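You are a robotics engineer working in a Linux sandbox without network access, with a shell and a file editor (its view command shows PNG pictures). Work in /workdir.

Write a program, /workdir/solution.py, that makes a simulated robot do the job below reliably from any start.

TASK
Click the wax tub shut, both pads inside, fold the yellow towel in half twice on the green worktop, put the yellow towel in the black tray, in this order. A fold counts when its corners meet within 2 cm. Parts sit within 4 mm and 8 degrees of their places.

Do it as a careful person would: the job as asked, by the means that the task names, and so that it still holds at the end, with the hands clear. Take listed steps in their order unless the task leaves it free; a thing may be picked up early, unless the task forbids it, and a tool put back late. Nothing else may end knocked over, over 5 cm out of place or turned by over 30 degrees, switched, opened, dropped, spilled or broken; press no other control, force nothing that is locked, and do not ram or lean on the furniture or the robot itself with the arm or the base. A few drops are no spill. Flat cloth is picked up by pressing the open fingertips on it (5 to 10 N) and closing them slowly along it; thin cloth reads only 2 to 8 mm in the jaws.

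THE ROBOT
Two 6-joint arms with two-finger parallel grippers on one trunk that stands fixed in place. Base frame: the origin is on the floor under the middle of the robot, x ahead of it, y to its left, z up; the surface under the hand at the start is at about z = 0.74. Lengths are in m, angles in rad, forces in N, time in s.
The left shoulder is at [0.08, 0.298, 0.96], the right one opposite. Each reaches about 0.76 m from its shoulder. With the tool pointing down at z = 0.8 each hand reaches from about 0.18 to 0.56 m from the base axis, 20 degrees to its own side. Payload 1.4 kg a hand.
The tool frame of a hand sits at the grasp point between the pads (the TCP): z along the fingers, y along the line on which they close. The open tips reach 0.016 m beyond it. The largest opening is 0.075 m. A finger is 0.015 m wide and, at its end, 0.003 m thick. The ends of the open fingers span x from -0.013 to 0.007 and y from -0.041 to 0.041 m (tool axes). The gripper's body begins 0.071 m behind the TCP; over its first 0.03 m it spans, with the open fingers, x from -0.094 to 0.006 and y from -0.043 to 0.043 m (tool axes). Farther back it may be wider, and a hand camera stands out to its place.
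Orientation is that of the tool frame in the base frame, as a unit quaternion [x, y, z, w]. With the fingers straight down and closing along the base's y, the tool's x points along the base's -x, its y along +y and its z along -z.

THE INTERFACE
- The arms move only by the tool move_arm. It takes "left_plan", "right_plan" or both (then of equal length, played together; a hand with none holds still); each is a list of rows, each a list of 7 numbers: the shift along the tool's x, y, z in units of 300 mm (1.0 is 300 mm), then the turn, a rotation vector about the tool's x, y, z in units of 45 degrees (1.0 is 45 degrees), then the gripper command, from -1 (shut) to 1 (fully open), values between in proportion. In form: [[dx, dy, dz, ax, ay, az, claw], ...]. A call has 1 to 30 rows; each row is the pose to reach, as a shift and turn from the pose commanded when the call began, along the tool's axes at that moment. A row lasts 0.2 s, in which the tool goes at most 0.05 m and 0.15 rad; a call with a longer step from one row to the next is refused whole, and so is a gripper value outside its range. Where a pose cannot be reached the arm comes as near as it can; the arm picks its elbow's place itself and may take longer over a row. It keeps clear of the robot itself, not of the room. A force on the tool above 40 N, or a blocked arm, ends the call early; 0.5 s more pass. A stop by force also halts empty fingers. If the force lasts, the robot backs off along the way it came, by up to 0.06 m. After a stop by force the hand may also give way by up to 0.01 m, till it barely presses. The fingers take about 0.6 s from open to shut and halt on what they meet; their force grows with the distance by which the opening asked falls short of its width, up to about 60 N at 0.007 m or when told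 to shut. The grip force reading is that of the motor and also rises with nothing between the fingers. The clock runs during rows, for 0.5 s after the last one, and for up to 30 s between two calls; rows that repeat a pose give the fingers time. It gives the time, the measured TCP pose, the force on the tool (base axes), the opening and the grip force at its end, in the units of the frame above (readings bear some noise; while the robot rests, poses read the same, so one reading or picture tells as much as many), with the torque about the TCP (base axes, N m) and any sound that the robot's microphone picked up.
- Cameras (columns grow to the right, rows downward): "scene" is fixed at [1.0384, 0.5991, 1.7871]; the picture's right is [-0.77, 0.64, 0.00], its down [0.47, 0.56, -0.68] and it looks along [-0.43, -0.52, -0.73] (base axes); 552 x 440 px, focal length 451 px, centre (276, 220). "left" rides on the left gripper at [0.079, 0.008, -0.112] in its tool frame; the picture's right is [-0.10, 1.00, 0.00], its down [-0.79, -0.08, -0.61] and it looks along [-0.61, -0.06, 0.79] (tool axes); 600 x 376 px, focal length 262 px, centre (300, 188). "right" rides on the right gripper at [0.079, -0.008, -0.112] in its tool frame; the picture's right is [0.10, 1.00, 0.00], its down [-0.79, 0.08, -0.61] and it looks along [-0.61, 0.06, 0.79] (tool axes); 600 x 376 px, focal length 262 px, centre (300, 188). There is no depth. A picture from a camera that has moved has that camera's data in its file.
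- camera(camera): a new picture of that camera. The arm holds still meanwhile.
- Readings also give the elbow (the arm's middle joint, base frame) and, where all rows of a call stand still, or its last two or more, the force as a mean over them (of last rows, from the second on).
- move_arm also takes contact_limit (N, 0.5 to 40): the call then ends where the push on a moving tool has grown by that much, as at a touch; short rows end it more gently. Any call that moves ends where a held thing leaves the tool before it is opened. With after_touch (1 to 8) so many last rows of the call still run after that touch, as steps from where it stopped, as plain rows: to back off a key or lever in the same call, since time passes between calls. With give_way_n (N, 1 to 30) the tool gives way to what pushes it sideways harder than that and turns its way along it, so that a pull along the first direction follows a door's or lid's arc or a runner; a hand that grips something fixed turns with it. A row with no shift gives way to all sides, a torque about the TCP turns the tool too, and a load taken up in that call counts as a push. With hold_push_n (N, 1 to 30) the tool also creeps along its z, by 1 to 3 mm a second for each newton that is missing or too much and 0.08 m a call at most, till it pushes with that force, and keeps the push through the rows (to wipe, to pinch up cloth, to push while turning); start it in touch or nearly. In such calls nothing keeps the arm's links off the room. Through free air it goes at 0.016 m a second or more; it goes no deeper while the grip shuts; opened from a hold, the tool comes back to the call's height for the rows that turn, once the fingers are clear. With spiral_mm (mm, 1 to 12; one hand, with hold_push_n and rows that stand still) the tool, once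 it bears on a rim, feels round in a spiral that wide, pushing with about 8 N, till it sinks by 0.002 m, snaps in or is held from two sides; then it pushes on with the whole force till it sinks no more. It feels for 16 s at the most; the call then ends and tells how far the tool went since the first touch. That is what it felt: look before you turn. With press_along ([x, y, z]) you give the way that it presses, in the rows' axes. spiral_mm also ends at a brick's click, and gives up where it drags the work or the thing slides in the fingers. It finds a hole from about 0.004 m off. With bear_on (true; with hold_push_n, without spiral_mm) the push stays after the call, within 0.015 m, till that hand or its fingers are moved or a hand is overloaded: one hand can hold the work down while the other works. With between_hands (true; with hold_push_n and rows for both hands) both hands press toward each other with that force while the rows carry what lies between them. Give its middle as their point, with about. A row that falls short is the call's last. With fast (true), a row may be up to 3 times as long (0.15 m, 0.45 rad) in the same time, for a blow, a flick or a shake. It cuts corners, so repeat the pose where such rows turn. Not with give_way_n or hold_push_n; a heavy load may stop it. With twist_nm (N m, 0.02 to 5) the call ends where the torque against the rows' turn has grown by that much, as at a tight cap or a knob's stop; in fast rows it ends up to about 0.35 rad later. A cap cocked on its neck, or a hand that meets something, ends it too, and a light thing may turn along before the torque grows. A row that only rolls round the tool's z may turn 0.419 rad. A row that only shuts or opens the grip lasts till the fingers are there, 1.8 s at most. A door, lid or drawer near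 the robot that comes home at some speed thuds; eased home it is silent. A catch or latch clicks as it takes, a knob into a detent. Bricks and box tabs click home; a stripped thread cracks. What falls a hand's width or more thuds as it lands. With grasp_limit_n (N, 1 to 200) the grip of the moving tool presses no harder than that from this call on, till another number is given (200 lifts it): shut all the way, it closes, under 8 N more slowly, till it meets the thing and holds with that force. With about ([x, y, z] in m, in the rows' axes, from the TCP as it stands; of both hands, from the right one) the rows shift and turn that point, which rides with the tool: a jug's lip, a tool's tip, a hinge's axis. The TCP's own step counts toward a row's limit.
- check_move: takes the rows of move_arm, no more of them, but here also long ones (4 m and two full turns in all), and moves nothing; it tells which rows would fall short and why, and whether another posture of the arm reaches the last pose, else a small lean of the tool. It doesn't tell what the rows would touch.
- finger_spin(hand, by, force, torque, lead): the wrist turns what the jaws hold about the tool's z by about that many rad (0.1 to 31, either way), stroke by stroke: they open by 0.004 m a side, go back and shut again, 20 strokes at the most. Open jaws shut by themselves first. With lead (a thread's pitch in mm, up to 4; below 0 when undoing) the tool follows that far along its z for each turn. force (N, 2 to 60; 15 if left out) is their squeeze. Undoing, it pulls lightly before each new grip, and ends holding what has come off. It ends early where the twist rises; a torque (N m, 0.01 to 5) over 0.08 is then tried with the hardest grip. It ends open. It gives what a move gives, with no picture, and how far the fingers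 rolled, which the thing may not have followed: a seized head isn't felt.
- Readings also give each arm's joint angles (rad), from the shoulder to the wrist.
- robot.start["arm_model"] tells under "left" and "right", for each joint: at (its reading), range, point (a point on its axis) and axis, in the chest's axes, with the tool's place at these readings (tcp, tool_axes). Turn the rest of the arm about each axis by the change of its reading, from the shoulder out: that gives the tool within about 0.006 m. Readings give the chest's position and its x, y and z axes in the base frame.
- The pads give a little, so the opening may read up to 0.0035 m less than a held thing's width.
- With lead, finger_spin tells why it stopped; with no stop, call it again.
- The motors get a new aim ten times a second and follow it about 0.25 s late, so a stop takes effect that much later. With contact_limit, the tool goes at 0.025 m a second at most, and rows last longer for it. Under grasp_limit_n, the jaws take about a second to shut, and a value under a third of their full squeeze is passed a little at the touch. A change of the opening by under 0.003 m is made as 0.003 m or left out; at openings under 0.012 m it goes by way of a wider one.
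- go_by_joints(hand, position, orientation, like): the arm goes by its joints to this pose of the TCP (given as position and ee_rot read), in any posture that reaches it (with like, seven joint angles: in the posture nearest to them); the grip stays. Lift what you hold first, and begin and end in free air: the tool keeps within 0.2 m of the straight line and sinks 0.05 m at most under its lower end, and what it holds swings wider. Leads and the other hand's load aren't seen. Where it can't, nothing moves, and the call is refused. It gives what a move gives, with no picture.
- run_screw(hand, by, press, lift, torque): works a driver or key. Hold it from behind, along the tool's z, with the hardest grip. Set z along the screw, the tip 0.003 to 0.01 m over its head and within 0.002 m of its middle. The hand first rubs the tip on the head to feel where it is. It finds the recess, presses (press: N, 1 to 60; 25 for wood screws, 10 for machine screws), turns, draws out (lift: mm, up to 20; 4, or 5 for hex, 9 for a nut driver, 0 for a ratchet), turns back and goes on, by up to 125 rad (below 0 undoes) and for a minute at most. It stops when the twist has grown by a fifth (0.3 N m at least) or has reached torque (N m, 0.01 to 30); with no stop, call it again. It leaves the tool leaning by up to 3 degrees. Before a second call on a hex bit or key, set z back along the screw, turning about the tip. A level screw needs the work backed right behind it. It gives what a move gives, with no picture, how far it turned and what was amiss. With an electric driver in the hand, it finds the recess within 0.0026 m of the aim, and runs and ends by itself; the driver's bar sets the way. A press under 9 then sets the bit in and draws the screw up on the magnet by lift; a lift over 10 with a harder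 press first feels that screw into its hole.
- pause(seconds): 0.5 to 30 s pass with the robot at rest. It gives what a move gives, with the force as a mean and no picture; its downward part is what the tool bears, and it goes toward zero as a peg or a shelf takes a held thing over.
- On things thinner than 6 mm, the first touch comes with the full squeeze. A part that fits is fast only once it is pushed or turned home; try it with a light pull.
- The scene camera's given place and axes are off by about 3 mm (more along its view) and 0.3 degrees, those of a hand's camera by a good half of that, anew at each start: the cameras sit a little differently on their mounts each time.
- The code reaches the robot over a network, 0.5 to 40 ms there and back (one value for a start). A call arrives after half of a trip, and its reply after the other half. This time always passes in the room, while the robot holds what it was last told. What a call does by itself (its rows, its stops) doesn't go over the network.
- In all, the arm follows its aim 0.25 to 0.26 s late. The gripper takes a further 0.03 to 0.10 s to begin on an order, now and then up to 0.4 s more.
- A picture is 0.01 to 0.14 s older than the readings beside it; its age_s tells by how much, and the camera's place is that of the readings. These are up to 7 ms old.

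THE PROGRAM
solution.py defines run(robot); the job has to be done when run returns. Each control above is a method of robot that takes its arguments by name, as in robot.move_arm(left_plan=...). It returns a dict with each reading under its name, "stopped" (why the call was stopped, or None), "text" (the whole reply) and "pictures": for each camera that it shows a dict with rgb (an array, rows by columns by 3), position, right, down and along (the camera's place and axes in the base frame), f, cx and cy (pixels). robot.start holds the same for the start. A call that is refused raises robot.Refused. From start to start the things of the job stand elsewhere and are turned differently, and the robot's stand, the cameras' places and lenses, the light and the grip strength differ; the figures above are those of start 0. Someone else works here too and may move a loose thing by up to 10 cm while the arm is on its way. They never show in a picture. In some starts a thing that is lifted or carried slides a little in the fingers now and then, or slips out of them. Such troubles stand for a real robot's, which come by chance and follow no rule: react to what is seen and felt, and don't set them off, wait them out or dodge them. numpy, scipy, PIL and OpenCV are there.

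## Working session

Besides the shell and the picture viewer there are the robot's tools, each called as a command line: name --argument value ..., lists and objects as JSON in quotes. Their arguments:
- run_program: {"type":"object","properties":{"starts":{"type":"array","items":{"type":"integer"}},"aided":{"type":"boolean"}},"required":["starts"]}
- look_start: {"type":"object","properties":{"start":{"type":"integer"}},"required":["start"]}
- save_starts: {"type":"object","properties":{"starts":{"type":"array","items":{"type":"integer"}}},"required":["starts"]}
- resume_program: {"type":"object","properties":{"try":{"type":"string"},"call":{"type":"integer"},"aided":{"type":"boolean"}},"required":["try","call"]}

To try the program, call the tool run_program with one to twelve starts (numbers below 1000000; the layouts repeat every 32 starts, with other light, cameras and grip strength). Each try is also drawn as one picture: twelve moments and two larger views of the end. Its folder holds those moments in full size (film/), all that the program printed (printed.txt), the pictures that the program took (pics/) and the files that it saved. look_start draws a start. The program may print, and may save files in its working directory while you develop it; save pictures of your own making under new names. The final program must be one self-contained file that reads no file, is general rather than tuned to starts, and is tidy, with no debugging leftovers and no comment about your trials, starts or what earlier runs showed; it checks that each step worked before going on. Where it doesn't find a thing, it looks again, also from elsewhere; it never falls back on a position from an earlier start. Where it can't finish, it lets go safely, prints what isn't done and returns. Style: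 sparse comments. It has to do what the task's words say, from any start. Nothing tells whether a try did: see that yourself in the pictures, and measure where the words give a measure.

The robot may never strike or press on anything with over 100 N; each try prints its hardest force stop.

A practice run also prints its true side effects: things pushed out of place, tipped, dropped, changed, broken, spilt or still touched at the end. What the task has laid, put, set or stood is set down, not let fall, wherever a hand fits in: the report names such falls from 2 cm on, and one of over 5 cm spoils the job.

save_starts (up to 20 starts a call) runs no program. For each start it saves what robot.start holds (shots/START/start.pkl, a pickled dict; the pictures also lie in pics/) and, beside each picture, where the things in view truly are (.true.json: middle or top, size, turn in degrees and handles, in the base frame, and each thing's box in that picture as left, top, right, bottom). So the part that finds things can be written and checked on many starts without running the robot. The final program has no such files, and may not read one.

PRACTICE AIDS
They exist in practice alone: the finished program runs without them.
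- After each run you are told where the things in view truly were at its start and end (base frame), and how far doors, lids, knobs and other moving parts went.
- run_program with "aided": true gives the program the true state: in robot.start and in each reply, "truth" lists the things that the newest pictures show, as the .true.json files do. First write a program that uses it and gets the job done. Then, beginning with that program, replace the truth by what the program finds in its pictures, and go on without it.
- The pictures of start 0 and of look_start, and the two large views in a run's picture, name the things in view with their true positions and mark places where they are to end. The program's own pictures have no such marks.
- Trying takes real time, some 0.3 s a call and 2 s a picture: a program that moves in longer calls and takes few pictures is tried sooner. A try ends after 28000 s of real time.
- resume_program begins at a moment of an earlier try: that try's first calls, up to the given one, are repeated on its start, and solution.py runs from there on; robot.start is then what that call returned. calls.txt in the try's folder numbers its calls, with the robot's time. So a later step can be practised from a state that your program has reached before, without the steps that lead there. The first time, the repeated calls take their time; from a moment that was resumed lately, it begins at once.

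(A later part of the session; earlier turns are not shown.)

```bash
cd /workdir; cat dev/variants.txt; cat mk.sh; wc -l src/*; cat src/d_towel.py
```

```text
{'all': dict(notub=1), **{k: dict(radius=.142, low=.022) for k in (20,16,5,4,9,17)}}
#!/bin/sh
cd /workdir; cat src/a_core.py src/b_vision.py dev/dbg.py "$@" > solution.py; python3 -m py_compile solution.py; date
  321 src/a_core.py
  376 src/b_vision.py
  313 src/c_tub.py
  302 src/d_towel.py
   26 src/e_survey.py
   25 src/f_main.py
 1363 total


class Hold:
    """A hand's hold on an edge of the cloth; inward leads from that edge across the cloth."""

    def __init__(self, arm, edge, inward, yaw, bite, tilt=0.0):
        self.arm, self.edge, self.inward, self.yaw = arm, edge, inward, yaw
        self.opening, self.tilt, self.pitch = bite + 0.006, tilt, 0.0
        self.grip, self.target, self.radius = None, None, None

    def facing(self, tilt):
        return rot(np.cross(way(self.yaw), UP) * self.pitch) @ facing(self.yaw, tilt, heading(self.inward))

    def pose(self, p):
        toward = heading(self.inward) if self.inward[0] > 0.7 else self.arm.bearing(p)
        return p, self.arm.leaning(p, self.facing(self.tilt), toward)

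    def suit(self, places):
        """Leans the hand forward, for the whole of the hold, till it gets to these places at their tilts."""
        for self.pitch in np.radians(np.arange(0, 25, 4)):
            if all(self.arm.bend(p, self.facing(tilt)) > 0.8 for p, tilt in places):
                break

    def over(self, height):
        """The pose with the outer fingertip so high above the worktop, just outside the edge."""
        jaws = self.inward * np.cos(self.tilt) + UP * np.sin(self.tilt)
        return self.pose(at(self.edge - self.inward * 0.006, TABLE + height) + jaws * self.opening / 2)

    def arc(self, half, degrees):
        """A pose on the arc round the place where the fold is to lie."""
        angle = np.radians(degrees)
        hinge = at(self.target - self.inward * half, TABLE)
        return self.pose(hinge + self.radius * (self.inward * np.cos(angle) + UP * np.sin(angle)))


class Towel:
    """Both hands fold the near edge onto the far one; the right folds the strip and draws it into the tray."""

    def __init__(self, rig):
        self.rig = rig
        self.size = None
        self.holds = []

    def find(self, layers):
        """The towel's corners, if it lies flat in so many layers."""
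        def corners_in(view):
            corners = towel_corners(view, TABLE + 0.004 * layers)
            if corners is None:
                return None
            sides = np.linalg.norm(corners - np.roll(corners, -1, 0), axis=1)
            size = sides[1:].mean() if layers == 1 else self.size
            expected = size / np.array([1 + (layers > 2), 1 + (layers > 1)] * 2)
            debug('find', mm(corners[:, :2]).tolist(), mm(sides - expected))
            tw(self.rig)
            if size > 0.2 and np.all(np.abs(sides - expected - 0.003 * layers) < 0.035):
                self.size = size
                return corners

        return self.rig.seek(corners_in, "towel, flat and square,")

    def approach(self, holds, locate):
        """Comes down over the edges; locate(hold, view) tells where a hand's edge really is."""
        rig = self.rig
        for height, slack in ((0.08, 0.03), (0.045, 0.009)):
            rig.move({h.arm: [h.over(height)] for h in holds}, opening=holds[0].opening, hold=2)
            for hold in holds:
                edge = locate(hold, rig.look(hold.arm))
                debug('approach', hold.arm.name, mm(hold.edge), edge is not None and mm(edge))
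                if edge is None or norm(edge[:2] - hold.edge[:2]) > slack:
                    raise Again("the towel isn't where it was seen")
                hold.edge = edge

    def pinch(self, holds, layers):
        """Sets one finger on the cloth and the other on the worktop beside it, presses, shuts them slowly and lifts."""
        rig, arms, height = self.rig, [hold.arm for hold in holds], 0.016 + 0.004 * layers
        rig.move({h.arm: [h.over(height)] for h in holds}, step=0.012)
        rig.settle({h.arm: h.over(height)[0] for h in holds}, across=0.0015, height=0.005)
        rig.move({h.arm: [h.over(-0.002)] for h in holds}, step=0.005)
        if any(arm.p[2] > TABLE + 0.025 for arm in arms):
            raise Again("a finger has landed on something")
        self.holds = holds
        for hold in holds:
            hold.grip = hold.arm.p
        for _ in range(4):
            rig.play({arm: [(rig.bearing_on(arm, -7 * UP), arm.opening)] * 2 for arm in arms})
            show(rig, 'pressed', arms)
            plans = {}
            for hold, arm in zip(holds, arms):
                # A tilted hand has to sink as it shuts, to keep its outer finger down.
                sink = np.linalg.pinv(arm.fk(arm.q)[2]) @ np.r_[-UP * np.sin(hold.tilt) * arm.opening / 2, 0, 0, 0]
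                shares = np.linspace(0, 1, 17 if hold.tilt else 9)[1:]
                plans[arm] = [(arm.sent + sink * t, arm.opening * (1 - t)) for t in shares]
            if not rig.play(plans, grasp_limit_n=200):
                break
            for arm in arms:
                arm.opening = arm.width
        rig.grip(arms, 0.0, rows=1)
        show(rig, 'shut', arms)
        self.carry({arm: [(at(arm.p, TABLE + 0.04), arm.R)] for arm in arms}, step=0.012)
        shots(rig, 'lift', arms, False)
        if any(arm.width < 0.0026 * layers - 0.0008 + 0.0006 * (layers == 2) for arm in arms):
            raise Again("the jaws hold too few layers")

    def carry(self, paths, step=0.02, hold=1):
        """Moves with the cloth in hand."""
        for _ in range(3):
            stop = self.rig.move(paths, step=step, hold=hold)
            if any(arm.width < 0.0012 for arm in paths):
                raise Again("the towel has slipped")
            if not stop:
                return
            paths = {arm: path[-1:] for arm, path in paths.items()}
        raise Again("the hand is held up")

    def let_go(self):
        """Lowers what the hands hold, opens them and lifts them clear."""
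        rig, holds, self.holds = self.rig, self.holds, []
        if holds:
            rig.move({h.arm: [h.pose(at(h.arm.p, TABLE + 0.02))] for h in holds}, step=0.012, contact_limit=12)
            rig.grip([h.arm for h in holds], holds[0].opening, rows=2)
            rig.move({h.arm: [h.pose(at(h.arm.p, TABLE + 0.1))] for h in holds})

    def corner(self, arm, guess, normals):
        """A corner that lies on the worktop and its edges' normals, as the scene camera or else the hand sees them."""
        seen = [find_corner(self.rig.look(camera).towel_border(guess[2]), guess, normals, 0.12, 0.05) for camera in (arm, None)]; debug('far', mm(guess), *[mm(found[0]) if found else '[0 0 0]' for found in seen])
        for camera in (None, arm):
            found = find_corner(self.rig.look(camera).towel_border(guess[2]), guess, normals, 0.12, 0.05)
            if found:
                return found
        raise Again("a far corner can't be seen")

    def overhang(self, hold, layers):
        """How far the held edge would lie beyond the opposite one, reckoned from where the fold is; None if that is hidden."""
        probe = hold.target + way(hold.yaw) * 0.04
        for camera in (hold.arm, None):
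            view, half = self.rig.look(camera), 0.07 if camera or layers > 1 else 0.15
            far = rounded_edge(view, probe, hold.inward, 0.0025 * layers, half, 0.02)
            fold = rounded_edge(view, probe - hold.inward * self.size / 2, -hold.inward, 0.01 * layers - 0.003, half, 0.04)
            if far is not None and fold is not None:
                debug('overhang', hold.arm.name, [round(1000 * (self.size - 2 * (far - fold) @ hold.inward)), 'h' if camera else 's'], 'radius', mm(hold.radius))
                return self.size - 2 * (far - fold) @ hold.inward
        return None

    def lay(self, holds, layers, low, high):
        """Lays the held edge on the opposite one, and lays it anew till its overhang is between low and high."""
        half, angles, aim = self.size / 2, (90, 65, 42, 22, 7 + 2 * layers), 0.7 * low + 0.3 * high
        for tries_left in range(5, -1, -1):
            self.carry({h.arm: [h.arc(half, angle) for angle in angles] for h in holds})
            overs = [self.overhang(hold, layers) for hold in holds]
            show(self.rig, 'laid', [h.arm for h in holds])
            tw(self.rig, 'laid')
            if not tries_left or all(over is None or low < over <= high for over in overs):
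                return
            # A fold rolls on when it is pulled, but goes back only when it is lifted.
            too_far = any(over and over > high for over in overs)
            back = (25, 45, 75, 100, 65) if too_far else (25,)
            self.carry({h.arm: [h.arc(half, angle) for angle in back] for h in holds}, step=0.025, hold=0)
            for hold, over in zip(holds, overs):
                if over and over > high:
                    hold.radius -= P.get('minus', 0.016)
                elif over and over <= low:
                    hold.radius += np.clip(0.7 * (aim - over), 0.005, 0.016)
            angles, low = angles[-3:], min(low, -0.005) if too_far else low

    def first_fold(self):
        rig, inset = self.rig, 0.015
        tray = rig.seek(find_tray, "tray")
        corners = self.find(1)
        scene, half = rig.look(), self.size / 2
        ahead, left = towel_axes(corners)
        holds = [Hold(arm, corner - left * arm.side * inset, ahead, heading(-left * arm.side), 0.03)
                 for arm, corner in zip(rig.arms, corners)]

        def near_corner(hold, view):
            side = left * hold.arm.side
            found = find_corner(view.towel_border(), hold.edge + side * inset, [-ahead, side], 0.1)
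            return found and found[0] - side * inset

        self.approach(holds, near_corner)
        self.pinch(holds, 1)
        # The far edge is drawn within reach, as far as leaves the fold on the worktop and room beside tray and tub.
        far = max(0.49, worktop_edge(scene) + 0.028 + half * (1 + abs(left[0])))
        middle, apart = (holds[0].edge + holds[1].edge) / 2, (holds[0].grip - holds[1].grip) @ left + 0.004
        miss = ((holds[0].grip + holds[1].grip) / 2 - middle) @ left
        middle = middle + ahead * (max(far - 0.25, 0.228 + half * abs(left[0])) - middle[0])
        shifts = [max(0.052 - beside(tray, middle + ahead * 0.17 - left * half), 0.0)]
        shifts += [(foot - middle) @ left - half - 0.05 for foot in find_round(scene, "tub")]
        debug('shifts', mm(shifts))
        middle = middle + left * np.clip(min(shifts), -0.02, 0.04)
        self.carry({h.arm: [h.pose(at(middle + left * h.arm.side * apart / 2, TABLE + 0.17))] for h in holds})
        for hold in holds:
            hold.target, hold.radius = at(hold.arm.p + ahead * 0.25, CLOTH), 0.14 + 0.005 * hold.arm.side
        self.carry({h.arm: [h.arc(half, 90)] for h in holds})
        ends = [self.corner(h.arm, h.target + left * h.arm.side * inset, [ahead, left * h.arm.side])[0] for h in holds]
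        tw(rig, 'far')
        left = unit(ends[0] - ends[1])
        # The top layer goes a little to the left: inside the second fold it gains on the outer one.
        middle = (ends[0] + ends[1]) / 2 + left * (P.get('sigma', 0.008) + miss)
        for hold in holds:
            hold.target = middle + left * hold.arm.side * apart / 2
            hold.inward, hold.yaw = np.cross(left, UP), heading(-left * hold.arm.side)
        self.lay(holds, 1, -0.008, 0.015)
        self.holds = []
        rig.grip(rig.arms, 0.035, rows=2)
        # The open fingers comb the rolled-up edge flat.
        rig.move({h.arm: [h.pose(at(h.arm.p + h.inward * 0.045, TABLE + 0.027))] for h in holds}, step=0.012)
        rig.move({h.arm: [h.pose(at(h.arm.p - h.inward * 0.04, TABLE + 0.1))] for h in holds})
        shots(rig, 'FOLD1', None, False)

    def take_side(self, hold, back, layers, tray):
        """Takes hold of the right edge, so far back from its far corner."""
        rig, left, ahead = self.rig, hold.inward, way(hold.yaw)
        room = beside(tray, hold.edge)
        debug('room', mm(room))
        if room < 0.028 or P.pop('slide%d' % layers, 0):
            p, R = hold.pose(at(hold.edge + left * 0.08, TABLE + 0.0025 * layers - 0.005))
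            rig.slide(hold.arm, p, R, left * (0.045 - min(room, 0.028)), 0.05)
            raise Again("the towel lies too close to the tray")

        def locate(hold, view):
            top = TABLE + 0.0055 * layers
            rim = edge_line(view.towel_border(top), at(hold.edge + ahead * back + left * 0.08, top), ahead)
            edge = edge_line(view.towel_border(TABLE + 0.003 * layers), hold.edge, -left, 0.05)
            return edge and edge[0] + ahead * ((rim[0] - edge[0]) @ ahead - back if rim else 0)

        self.approach([hold], locate)
        self.pinch([hold], layers)

    def second_fold(self):
        rig, arm, half = self.rig, self.rig.right, self.size / 2
        tray, back = rig.seek(find_tray, "tray"), half / 2 - 0.007
        corners = self.find(2)
        ahead, left = towel_axes(corners)
        hold = Hold(arm, corners[2] - ahead * back, left, heading(ahead), 0.048, 0.13)
        # The left edge is drawn within reach, as far as leaves the fold clear of the tray.
        target = corners[3] - ahead * back - left * 0.02
        while norm((target - arm.base)[:2]) > 0.42 and beside(tray, target) > half + 0.075:
            target = target - left * 0.005
        top, lean = at(target - left * 0.255, TABLE + 0.16), -P.get('lean', 0.2)
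        hold.suit([(hold.edge, hold.tilt), (top, 0), (top + left * 0.09, 0), (target - left * 0.04 + UP * 0.02, lean)])
        debug('pitch', np.degrees(hold.pitch))
        self.take_side(hold, back, 2, tray)
        hold.tilt, hold.target, hold.radius = 0.0, target, P.get('radius', 0.131)
        rise = at(max(hold.edge, top, key=lambda p: p @ left), TABLE + 0.12)
        self.carry({arm: [hold.pose(rise), hold.pose(top), hold.arc(half, 100)]})
        corner, normals = self.corner(arm, at(target + ahead * back, TABLE + 0.008), [left, ahead])
        tw(rig, 'far')
        back += np.clip((corners[2] - hold.grip) @ ahead - back, -0.02, 0.02)
        left = unit(left + normals[0])
        ahead = np.cross(left, UP)
        hold.target, hold.inward, hold.yaw, hold.tilt = corner - ahead * back, left, heading(ahead), lean
        self.lay([hold], 2, P.get('low', 0.008), 0.022)
        debug('lean', np.degrees(np.arcsin(arm.R[:, 2] @ hold.inward)))
        self.holds = []
        rig.grip([arm], 0.055, rows=2)
        rig.move({arm: [hold.pose(arm.p + left * 0.01 + UP * 0.03), hold.pose(at(arm.p - left * 0.02, TABLE + 0.12))]}, step=0.015)
        shots(rig, 'FOLD2', [arm], True)

    def stow(self):
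        """Takes the stack by its fold; the free edges trail over the tray's rim, so that none of them turns under."""
        rig, arm, back = self.rig, self.rig.right, self.size / 4
        tray = rig.seek(find_tray, "tray")
        corners = self.find(4)
        ahead, left = towel_axes(corners)
        hold = Hold(arm, corners[2] - ahead * back, left, heading(ahead), 0.068, P.get('tilt4', 0.2))
        high = P.get('high', 0.085)

        def way_in(middle, turn):
            return [middle + way(turn + np.pi / 2) * across + UP * height for across, height in
                    ((0.125, high - 0.005), (0.05, high), (0.0, high), (-0.02, high - 0.015), (-0.032, 0.035))]

        hold.suit([(p, hold.tilt) for p in [hold.edge] + way_in(*tray)])
        self.take_side(hold, back, 4, tray)
        self.carry({arm: [hold.pose(at(hold.edge + left * 0.02, TABLE + high - 0.005))]}, step=0.012)
        for part in (slice(0, 3), slice(3, 5)):
            tray = find_tray(rig.look()) or find_tray(rig.look(arm)) or tray
            hold.yaw, hold.inward = tray[1], way(tray[1] + np.pi / 2)
            self.carry({arm: [hold.pose(p) for p in way_in(*tray)[part]]}, step=0.015)
            shots(rig, 'mid' if part.start else 'over', [arm], False)
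        self.holds = []
        rig.grip([arm], 0.04, rows=4)
        rig.move({arm: [hold.pose(at(arm.p, TABLE + 0.14))]}, step=0.015)
        shots(rig, 'STOWED', [arm], True)

    def is_stowed(self):
        rig = self.rig
        middle, turn = rig.seek(find_tray, "tray")
        view = rig.look()
        v, u = np.nonzero(view.towel_mask())
        places = (view.place(np.c_[u, v], TABLE + 0.025) - middle) @ np.array([way(turn), way(turn + np.pi / 2)]).T
        debug('stowed', len(places) and mm(np.percentile(places, [1, 99], axis=0)).tolist())
        return len(places) > 300 and np.mean(np.abs(places).max(1) < TRAY / 2) > 0.97

    def do(self, step):
        for tries_left in (3, 2, 1, 0):
            try:
                return step()
            except Again as again:
                debug('AGAIN', again)
                self.let_go()
                if not tries_left:
                    raise Trouble(again) from again
```

```bash
cd /workdir; cat src/a_core.py src/f_main.py; cat dev/dbg.py
```

```text
"""Put two wax pads in their tub, click its lid shut, fold the towel twice and lay it in the tray."""
from contextlib import suppress

import cv2
import numpy as np
from scipy.optimize import least_squares
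from scipy.spatial.transform import Rotation

TABLE = 0.74
CLOTH = TABLE + 0.004
UP = np.array([0.0, 0.0, 1.0])
OPEN = 0.075
TIP = np.array([0.002, 0.0, 0.016])
JOINTS = [0, 1, 3, 4, 5, 6]
# Per joint: the lag that friction causes, the play in the gears (rad) and the stiffness (N m / rad).
LAG = np.array([0.006, 0.022, 0.015, 0.011, 0.007, 0.009])
PLAY = np.array([0.0033, 0.0017, 0.0004, 0.0008, 0.0016, 0.0019])
STIFF = np.array([80.0, 80.0, 80.0, 40.0, 10.0, 10.0])
CARRY = TABLE + 0.105
RIM = 0.064
TRAY, TRAY_RIM = 0.26, 0.04
GRIP_HEIGHT = {"pad": 0.007, "lid": 0.0045}
SQUEEZE = {"pad": 25, "lid": 45}
# Round things as cylinders: radius, bottom, top.
SHAPES = {
    "pad": [(0.0225, 0.001, 0.016)],
    "lid": [(0.030, 0.0, 0.015)],
    "tub": [(0.027, 0.0, 0.064), (0.029, 0.049, 0.051)],
    "mouth": [(0.0247, RIM, RIM)],
}
KINDS = ("pad", "lid", "tub")


class Trouble(Exception):
    """The job can't be finished."""


    """A step failed and is worth another try."""


def rot(v):
    return Rotation.from_rotvec(v).as_matrix()


def rotvec(R):
    return Rotation.from_matrix(R).as_rotvec()


def norm(v):
    return float(np.linalg.norm(v))


def unit(v):
    return np.asarray(v, float) / max(norm(v), 1e-9)


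def at(p, z):
    return np.array([p[0], p[1], z], float)


def heading(v):
    return float(np.arctan2(v[1], v[0]))


def way(angle):
    return np.array([np.cos(angle), np.sin(angle), 0.0])


def facing(yaw, tilt=0.0, toward=None):
    """Fingers down, the camera looking along yaw; the fingers lean by tilt toward a heading."""
    lean = np.cross(way(yaw if toward is None else toward), UP)
    return rot(lean * tilt) @ rot(UP * yaw) @ np.diag([-1.0, 1.0, -1.0])


class Arm:
    """Kinematics of one arm; offsets and shift take the motors' readings to the hand's true pose."""

    def __init__(self, name, start):
        model = start["arm_model"][name]
        chest = np.array(start["chest position"])
        self.name = name
        self.side = 1 if name == "left" else -1
        self.zero = np.array(model["at"])[JOINTS]
        self.low, self.high = np.array(model["range"])[JOINTS].T
        self.low[2] = 0.38
        self.points = np.array(model["point"])[JOINTS] + chest
        self.axes = np.array([unit(model["axis"][j]) for j in JOINTS])
        self.tcp = np.array(model["tcp"]) + chest
        self.frame = Rotation.from_matrix(np.array(model["tool_axes"]).T).as_matrix()
        self.base = at(self.points[0], 0)
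        self.offsets, self.shift = np.zeros(6), np.zeros(3)
        self.opening = OPEN
        self.q = self.zero
        self.update(start)
        self.sent = self.motor

    def update(self, reply):
        q = np.array(reply[self.name + "_joint angles"])[JOINTS]
        p, _, J = self.chain(q)
        self.motor = q + np.linalg.pinv(J[:3]) @ (reply[self.name + "_position"] - p)
        self.q = np.clip(self.q, self.motor - PLAY, self.motor + PLAY)
        self.width = reply[self.name + "_grip_width"]
        self.force = np.array(reply.get(self.name + "_mean force", reply[self.name + "_contact_force"]))

    @property
    def p(self):
        return self.fk(self.q)[0]

    @property
    def R(self):
        return self.fk(self.q)[1]

    def chain(self, q):
        """The TCP's pose as the robot reckons it, and its Jacobian."""
        R, t = np.eye(3), np.zeros(3)
        points, axes = np.zeros((6, 3)), np.zeros((6, 3))
        for i, turn in enumerate(rot(self.axes * (q - self.zero)[:, None])):
            points[i], axes[i] = R @ self.points[i] + t, R @ self.axes[i]
            t = t + R @ (self.points[i] - turn @ self.points[i])
            R = R @ turn
        p = R @ self.tcp + t
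        return p, R @ self.frame, np.vstack([np.cross(axes, p - points).T, axes.T])

    def fk(self, q):
        """The true pose of the point between the fingertips, and its Jacobian."""
        p, R, J = self.chain(q + self.offsets)
        J[:3] += np.cross(J[3:].T, R @ TIP).T
        return p + R @ TIP + self.shift, R, J

    def ik(self, p, R, q):
        weight = np.array([1, 1, 1, 0.3, 0.3, 0.3])
        for _ in range(40):
            now_p, now_R, J = self.fk(q)
            error = np.r_[p - now_p, rotvec(R @ now_R.T)] * weight
            if norm(error) < 2e-5:
                break
            J = J * weight[:, None]
            step = J.T @ np.linalg.solve(J @ J.T + 2e-5 * np.eye(6), error)
            q = np.clip(q + step * min(1, 0.3 / max(np.abs(step).max(), 1e-9)), self.low, self.high)
        return q, norm(error)

    def bend(self, p, R, margin=0.08):
        """The elbow's angle at a pose; 0 if the pose is out of reach."""
        q, error = self.ik(p, R, np.array([-self.bearing(p), 0.7, 1.4, 0.8, 1.57, 0.0]))
        return q[2] * (error < 3e-4 and np.all(q > self.low + margin) and np.all(q < self.high - margin))

    def leaning(self, p, R, toward):
        """Leans an orientation toward a heading till the arm gets to p without stretching."""
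        for tilt in np.radians(np.arange(0, 37, 4)):
            leant = rot(np.cross(way(toward), UP) * tilt) @ R
            if self.bend(p, leant) > 0.8:
                break
        return leant

    def lag(self, q):
        """How far each joint trails its command; the shoulder's friction grows with its load."""
        lag = LAG + PLAY
        lag[1] += 0.045 * (norm(self.chain(q)[0][:2] - self.base[:2]) - 0.4)
        return lag

    def bearing(self, p):
        return heading(np.asarray(p)[:2] - self.base[:2])


class Rig:
    """Moves the soft arms; commands lead each joint by its friction lag."""

    def __init__(self, robot):
        self.robot = robot
        self.left, self.right = Arm("left", robot.start), Arm("right", robot.start)
        self.arms = (self.left, self.right)
        self.scene_fix = np.zeros(6)
        self.reply = robot.start
        self.heard = ""

    def take(self, reply):
        self.reply = reply
        self.heard += reply["text"].lower()
        for arm in self.arms:
            arm.update(reply)

    def play(self, plans, **options):
        """plans: for each arm, rows of (joint angles, opening). Returns why it stopped early, if it did."""
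        rows = {arm: [(arm.sent, arm.opening)] for arm in plans}
        for i in range(len(next(iter(plans.values())))):
            now = {arm: np.clip(plan[i][0], arm.low + 0.01, arm.high - 0.01) for arm, plan in plans.items()}
            ends = [(arm.chain(rows[arm][-1][0]), arm.chain(q)) for arm, q in now.items()]
            parts = 1 + int(max(max(norm(a[0] - b[0]) / 0.045, norm(rotvec(a[1].T @ b[1])) / 0.14) for a, b in ends))
            for arm, q in now.items():
                rows[arm] += [(part, plans[arm][i][1]) for part in np.linspace(rows[arm][-1][0], q, parts + 1)[1:]]
        for first in range(1, len(next(iter(rows.values()))), 30):
            call = {}
            for arm in rows:
                p0, R0, _ = arm.chain(arm.sent)
                call[arm.name + "_plan"] = []
                for q, opening in rows[arm][first:first + 30]:
                    p, R, _ = arm.chain(q)
                    row = np.r_[R0.T @ (p - p0) / 0.3, rotvec(R0.T @ R) / (np.pi / 4), np.clip(2 * opening / OPEN - 1, -1, 1)]
                    call[arm.name + "_plan"].append(row.tolist())
            self.take(self.robot.move_arm(**call, **options))
            stop = self.reply["stopped"] or ("out of reach" if "out of reach" in self.reply["text"] else None)
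            for arm in rows:
                arm.sent, arm.opening = rows[arm][first:first + 30][-1]
            if stop:
                for arm in rows:
                    arm.sent, arm.opening = arm.motor, rows[arm][first][1]
                return stop
        return None

    def move(self, paths, step=0.03, hold=1, opening=None, **options):
        """paths: for each arm, the same number of (fingertip position, orientation) waypoints."""
        poses = {arm: [] for arm in paths}
        last = {arm: (arm.p, arm.R) for arm in paths}
        for i in range(len(next(iter(paths.values())))):
            turns = {arm: rotvec(last[arm][1].T @ paths[arm][i][1]) for arm in paths}
            parts = 1 + int(max(max(norm(paths[a][i][0] - last[a][0]) / step, norm(turns[a]) / min(0.13, 6 * step))
                                for a in paths))
            for arm in paths:
                p0, R0 = last[arm]
                for t in np.arange(1, parts + 1) / parts:
                    poses[arm].append((p0 + (paths[arm][i][0] - p0) * t, R0 @ rot(turns[arm] * t)))
                last[arm] = paths[arm][i]
        plans = {}
        for arm in paths:
            q, reached, lead, plan = arm.q, arm.q, np.zeros(6), []
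            for p, R in poses[arm]:
                q, error = arm.ik(p, R, q)
                if error > 0.02:
                    raise Again("a place is out of reach")
                moved = np.abs(q - reached) > 0.003
                lead = np.where(moved, np.sign(q - reached), lead)
                reached = np.where(moved, q, reached)
                plan.append((q + lead * arm.lag(q), arm.opening if opening is None else opening))
            plans[arm] = plan + plan[-1:] * hold
        return self.play(plans, **options)

    def creep(self, aims):
        """Eases the joints' commands over to these angles."""
        rows = 2 + int(max(np.max(np.abs(aim - arm.motor) - arm.lag(arm.q)) for arm, aim in aims.items()).clip(0) / 0.01)
        plans = {}
        for arm, aim in aims.items():
            taut = arm.motor + np.clip(aim - arm.motor, -0.7 * arm.lag(arm.q), 0.7 * arm.lag(arm.q))
            plans[arm] = [(q, arm.opening) for q in np.linspace(taut, aim, rows)]
        return self.play(plans)

    def settle(self, goals, across=0.001, height=0.002, tries=6):
        """Creeps up on fingertip positions: the shoulder sets the height, the wrist the rest; the elbow is too jerky."""
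        last = {arm: np.zeros(6) for arm in goals}
        for _ in range(tries):
            aims = {}
            for arm, goal in goals.items():
                p, _, J = arm.fk(arm.q)
                error, step = goal - p, np.zeros(6)
                if abs(error[2]) > height:
                    step[[1, 3, 4]] = np.linalg.lstsq(J[:3, [1, 3, 4]], error, rcond=0.02)[0]
                elif norm(error[:2]) > across:
                    step[3:5] = np.linalg.lstsq(J[:2, 3:5], error[:2], rcond=0.02)[0]
                step = np.clip(step, -0.08, 0.08) * (np.abs(step) > 0.002)
                if step.any():
                    fresh = arm.q + step + np.sign(step) * arm.lag(arm.q) * np.where(step * last[arm] < 0, 0.75, 0.9)
                    further = arm.sent + np.sign(step) * np.clip(np.abs(step), 0.0035, 0.012)
                    aims[arm] = np.where(step == 0, arm.motor, np.where(step * last[arm] > 0, further, fresh))
                last[arm] = step
            if not aims or self.creep(aims):
                break

    def allows(self, arm, poses):
        """Whether the arm gets to these poses, one after another, clear of the robot itself."""
        if not all(arm.bend(p, R) for p, R in poses):
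            return False
        if min(p[0] for p, _ in poses) > 0.3:
            return True
        p0, R0, _ = arm.chain(arm.sent)
        q, rows = arm.q, []
        for p, R in poses:
            q = arm.ik(p - [0.008, 0, 0], R, q)[0]
            p, R, _ = arm.chain(q)
            rows.append(np.r_[R0.T @ (p - p0) / 0.3, rotvec(R0.T @ R) / (np.pi / 4), 1].tolist())
        return "fall short" not in self.robot.check_move(**{arm.name + "_plan": rows})["text"]

    def bearing_on(self, arm, force):
        """Joint commands that make the fingertips push with this force where they stand."""
        give = arm.fk(arm.q)[2][:3].T @ force / STIFF
        return arm.motor + give + np.clip(give, -LAG, LAG)

    def grip(self, arms, opening, rows=3, **options):
        return self.play({arm: [(arm.motor, w) for w in np.linspace(arm.opening, opening, rows + 1)[1:]] + [(arm.motor, opening)]
                          for arm in arms}, **options)

    def park(self, arms, opening=None):
        """Takes the hands up and aside, out of the scene camera's way."""
        paths = {}
        for arm in arms:
            above = at(arm.p, max(arm.p[2], TABLE + 0.12))
            aside = np.array([0.29, arm.side * 0.38, 0.93])
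            if norm(arm.p - aside) > 0.03:
                paths[arm] = [(above, arm.leaning(above, arm.R, arm.bearing(above))), (aside, facing(0))]
        if paths:
            self.move(paths, step=0.04, opening=opening)

    def slide(self, arm, p, R, shift, opening):
        """Presses the fingertips on a thing and slides it along the worktop."""
        self.move({arm: [(p + shift / 2 + UP * 0.07, R), (p + UP * 0.03, R)]}, opening=opening)
        self.move({arm: [(p, R), (p + shift, R)]}, step=0.006)
        self.move({arm: [(p + shift + UP * 0.07, R)]})

    def look(self, arm=None):
        picture = self.robot.camera(camera=arm.name if arm else "scene")["pictures"]
        return View(picture[arm.name if arm else "scene"], arm, self.scene_fix)

    def seek(self, finder, name):
        """What finder makes of the scene camera's view or, failing that, of the hands' views from above."""
        for arm, y in ((None, 0), (None, 0), (self.right, -0.35), (self.right, -0.1), (self.left, 0.1)):
            self.park(self.arms)
            if arm:
                self.move({arm: [(np.array([0.28, y, 0.98]), facing(0))]}, step=0.04, hold=2)
            found = finder(self.look(arm))
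            if found is not None:
                return found
        raise Trouble(f"the {name} can't be found")


def run(robot):
    robot = Counted(robot)
    rig = Rig(robot)
    P.update(variant(robot))
    tub, towel = Tub(rig), Towel(rig)
    left = ["shutting the tub on both pads", "the first fold", "the second fold", "laying the towel in the tray"]
    try:
        views = survey(rig)
        rig.park([rig.right])
        if not P.get('notub'): tub.close(views)
        left.pop(0)
        for step in (towel.first_fold, towel.second_fold, towel.stow):
            mark(rig, step.__name__, size=towel.size)
            towel.do(step)
            if step == towel.stow and not towel.is_stowed():
                raise Trouble("the towel doesn't lie inside the tray")
            left.pop(0)
    except (Trouble, Again, robot.Refused) as trouble:
        print(f"Not done: {', '.join(left)} ({trouble}).")
        for release in (tub.set_down if tub.carried else towel.let_go, lambda: rig.park(rig.arms, OPEN)):
            with suppress(Trouble, Again, robot.Refused):
                release()
    save()


import pickle, time
np.set_printoptions(precision=4, suppress=True, linewidth=200)
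LOG = []
RIG = []
def mm(v): return np.round(np.asarray(v) * 1000, 1)
def debug(*a):
    with open('debug.txt', 'a') as f: print('%6.1f' % (RIG[0].reply['clock'] if RIG else 0), *a, file=f)
_take, _look, _play = Rig.take, Rig.look, Rig.play
def take(self, reply):
    RIG[:] = [self]
    _take(self, reply)
    self.truth = reply.get('truth')
    LOG.append(('move', {k: v for k, v in reply.items() if k != 'pictures'}))
    if reply['stopped']: debug('STOP', reply['stopped'])
    extra = [l for l in reply['text'].split('\n') if not l.startswith(('left_', 'right_', 'clock', 'chest', 'left joints', 'right joints', 'stopped', 'stops so far'))]
    if extra: debug('TEXT', extra)
def play(self, plans, **o):
    q0 = {a.name: a.motor for a in plans}
    r = _play(self, plans, **o)
    LOG.append(('play', {a.name: dict(q0=q0[a.name], cmd=np.array([x[0] for x in p]), q=a.motor, force=a.force) for a, p in plans.items()}, r))
    return r
def look(self, arm=None):
    name = arm.name if arm else 'scene'
    r = self.robot.camera(camera=name)
    self.truth = r.get('truth')
    v = View(r['pictures'][name], arm, self.scene_fix)
    LOG.append(('pic', name, r['pictures'][name], dict(p=v.p, R=v.R, hand=arm and (arm.p, arm.R, arm.width), fix=[(a.offsets, a.shift) for a in self.arms], scene_fix=self.scene_fix), r.get('truth'), self.reply['clock']))
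    return v
Rig.take, Rig.look, Rig.play = take, look, play
def truth(rig, name):
    return [t for t in getattr(rig, 'truth', None) or [] if t['name'] == name]
def true_foot(rig, kind, near):
    T = truth(rig, {'pad': 'wax pad', 'tub': 'wax tub', 'lid': 'tub lid'}[kind])
    if not T: return ''
    t = min(T, key=lambda t: norm(np.array(t['centre']) - near))
    return 'TRUE %s tilt %s' % (mm([*t['centre'][:2], t['foot_top_z'][0]]), t['tilt'])
def show(rig, tag='', arms=None):
    s = tag
    for a in arms or rig.arms[:1]:
        s += ' | %s tip %s F %s w %.1f g %.0f' % (a.name[0], mm(a.p), a.force.round(1), a.width * 1000, rig.reply[a.name + '_grip_force'])
    debug(s)
def tw(rig, tag=''):
    t = truth(rig, 'yellow towel')
    if t:
        C = np.array(t[0]['own_corners']); debug('   TOWEL', tag, (C * 1000).round().astype(int).tolist(), t[0]['top_z'], t[0]['lies_open']); return C
def save():
    pickle.dump(LOG, open('log.pkl', 'wb'))

LAYOUTS = [[0.304, 0.104, 0.693, -0.206], [0.344, 0.162, 0.754, -0.119], [0.322, 0.102, 0.712, -0.206], [0.281, -0.003, 0.699, -0.273], [0.281, 0.003, 0.673, -0.303], [0.25, 0.155, 0.652, -0.137], [0.381, 0.1, 0.781, -0.196], [0.272, 0.014, 0.674, -0.278], [0.32, 0.005, 0.708, -0.306], [0.3, 0.155, 0.704, -0.135], [0.315, 0.097, 0.684, -0.236], [0.306, 0.124, 0.7, -0.179], [0.289, 0.209, 0.671, -0.109], [0.38, 0.248, 0.725, -0.111], [0.256, 0.057, 0.663, -0.228], [0.287, -0.008, 0.699, -0.286], [0.258, 0.206, 0.635, -0.119], [0.351, 0.201, 0.728, -0.124], [0.271, 0.052, 0.661, -0.257], [0.394, 0.059, 0.796, -0.234], [0.264, 0.123, 0.653, -0.187], [0.256, 0.098, 0.659, -0.193], [0.233, 0.148, 0.631, -0.151], [0.313, 0.134, 0.731, -0.135], [0.25, 0.113, 0.647, -0.186], [0.319, 0.12, 0.715, -0.181], [0.254, 0.202, 0.652, -0.095], [0.297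, -0.015, 0.724, -0.269], [0.223, 0.053, 0.649, -0.204], [0.27, 0.229, 0.666, -0.072], [0.264, 0.147, 0.664, -0.148], [0.361, 0.144, 0.757, -0.157]]
def which(robot):
    C = towel_corners(View(robot.start['pictures']['scene']))
    return int(np.argmin(np.linalg.norm(np.array(LAYOUTS) - np.r_[C[0, :2], C[2, :2]], axis=1)))
class Counted:
    def __init__(self, robot, n=0): self.r, self.n, self.start, self.Refused = robot, n, robot.start, robot.Refused
    def __getattr__(self, name):
        def call(**k):
            self.n += name != 'check_move'
            return getattr(self.r, name)(**k)
        return call
def mark(rig, name, **state):
    robot, rig.robot = rig.robot, None
    pickle.dump(dict(n=robot.n, rig={k: v for k, v in rig.__dict__.items() if k not in ('left', 'right', 'arms')}, arms=[a.__dict__ for a in rig.arms], state=state), open('state_%s.pkl' % name, 'wb'))
    rig.robot = robot
    debug('MARK', name, robot.n)
def restore(robot, path):
    S = pickle.load(open(path, 'rb'))
    rig = Rig.__new__(Rig); rig.__dict__.update(S['rig'])
    rig.arms = rig.left, rig.right = Arm.__new__(Arm), Arm.__new__(Arm)
    for a, d in zip(rig.arms, S['arms']): a.__dict__.update(d)
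    rig.robot = Counted(robot, S['n']); RIG[:] = [rig]
    return rig, S['state']
def shots(rig, tag, arms=None, scene=True):
    show(rig, tag, arms or rig.arms)
    for a in arms or rig.arms: rig.look(a)
    if scene: rig.look()
    return tw(rig, tag)
P = {}
def variant(robot=None, key=None):
    D = eval(open('/workdir/dev/variants.txt').read())
    v = dict(D.get('all', {}), **D.get(which(robot) if key is None else key, {}))
    debug('VARIANT', v)
    return v
def restore_any(robot):
    import glob
    for path in sorted(glob.glob('/workdir/runs/*/state_*.pkl'))[::-1]:
        r = pickle.load(open(path, 'rb'))['rig']['reply']
        if abs(r['clock'] - robot.start['clock']) < 0.35 and norm(np.array(r['right_position']) - robot.start['right_position']) < 0.002:
            rig, state = restore(robot, path)
            debug('RESTORED', path)
            return rig, path
    raise RuntimeError('no state')
```

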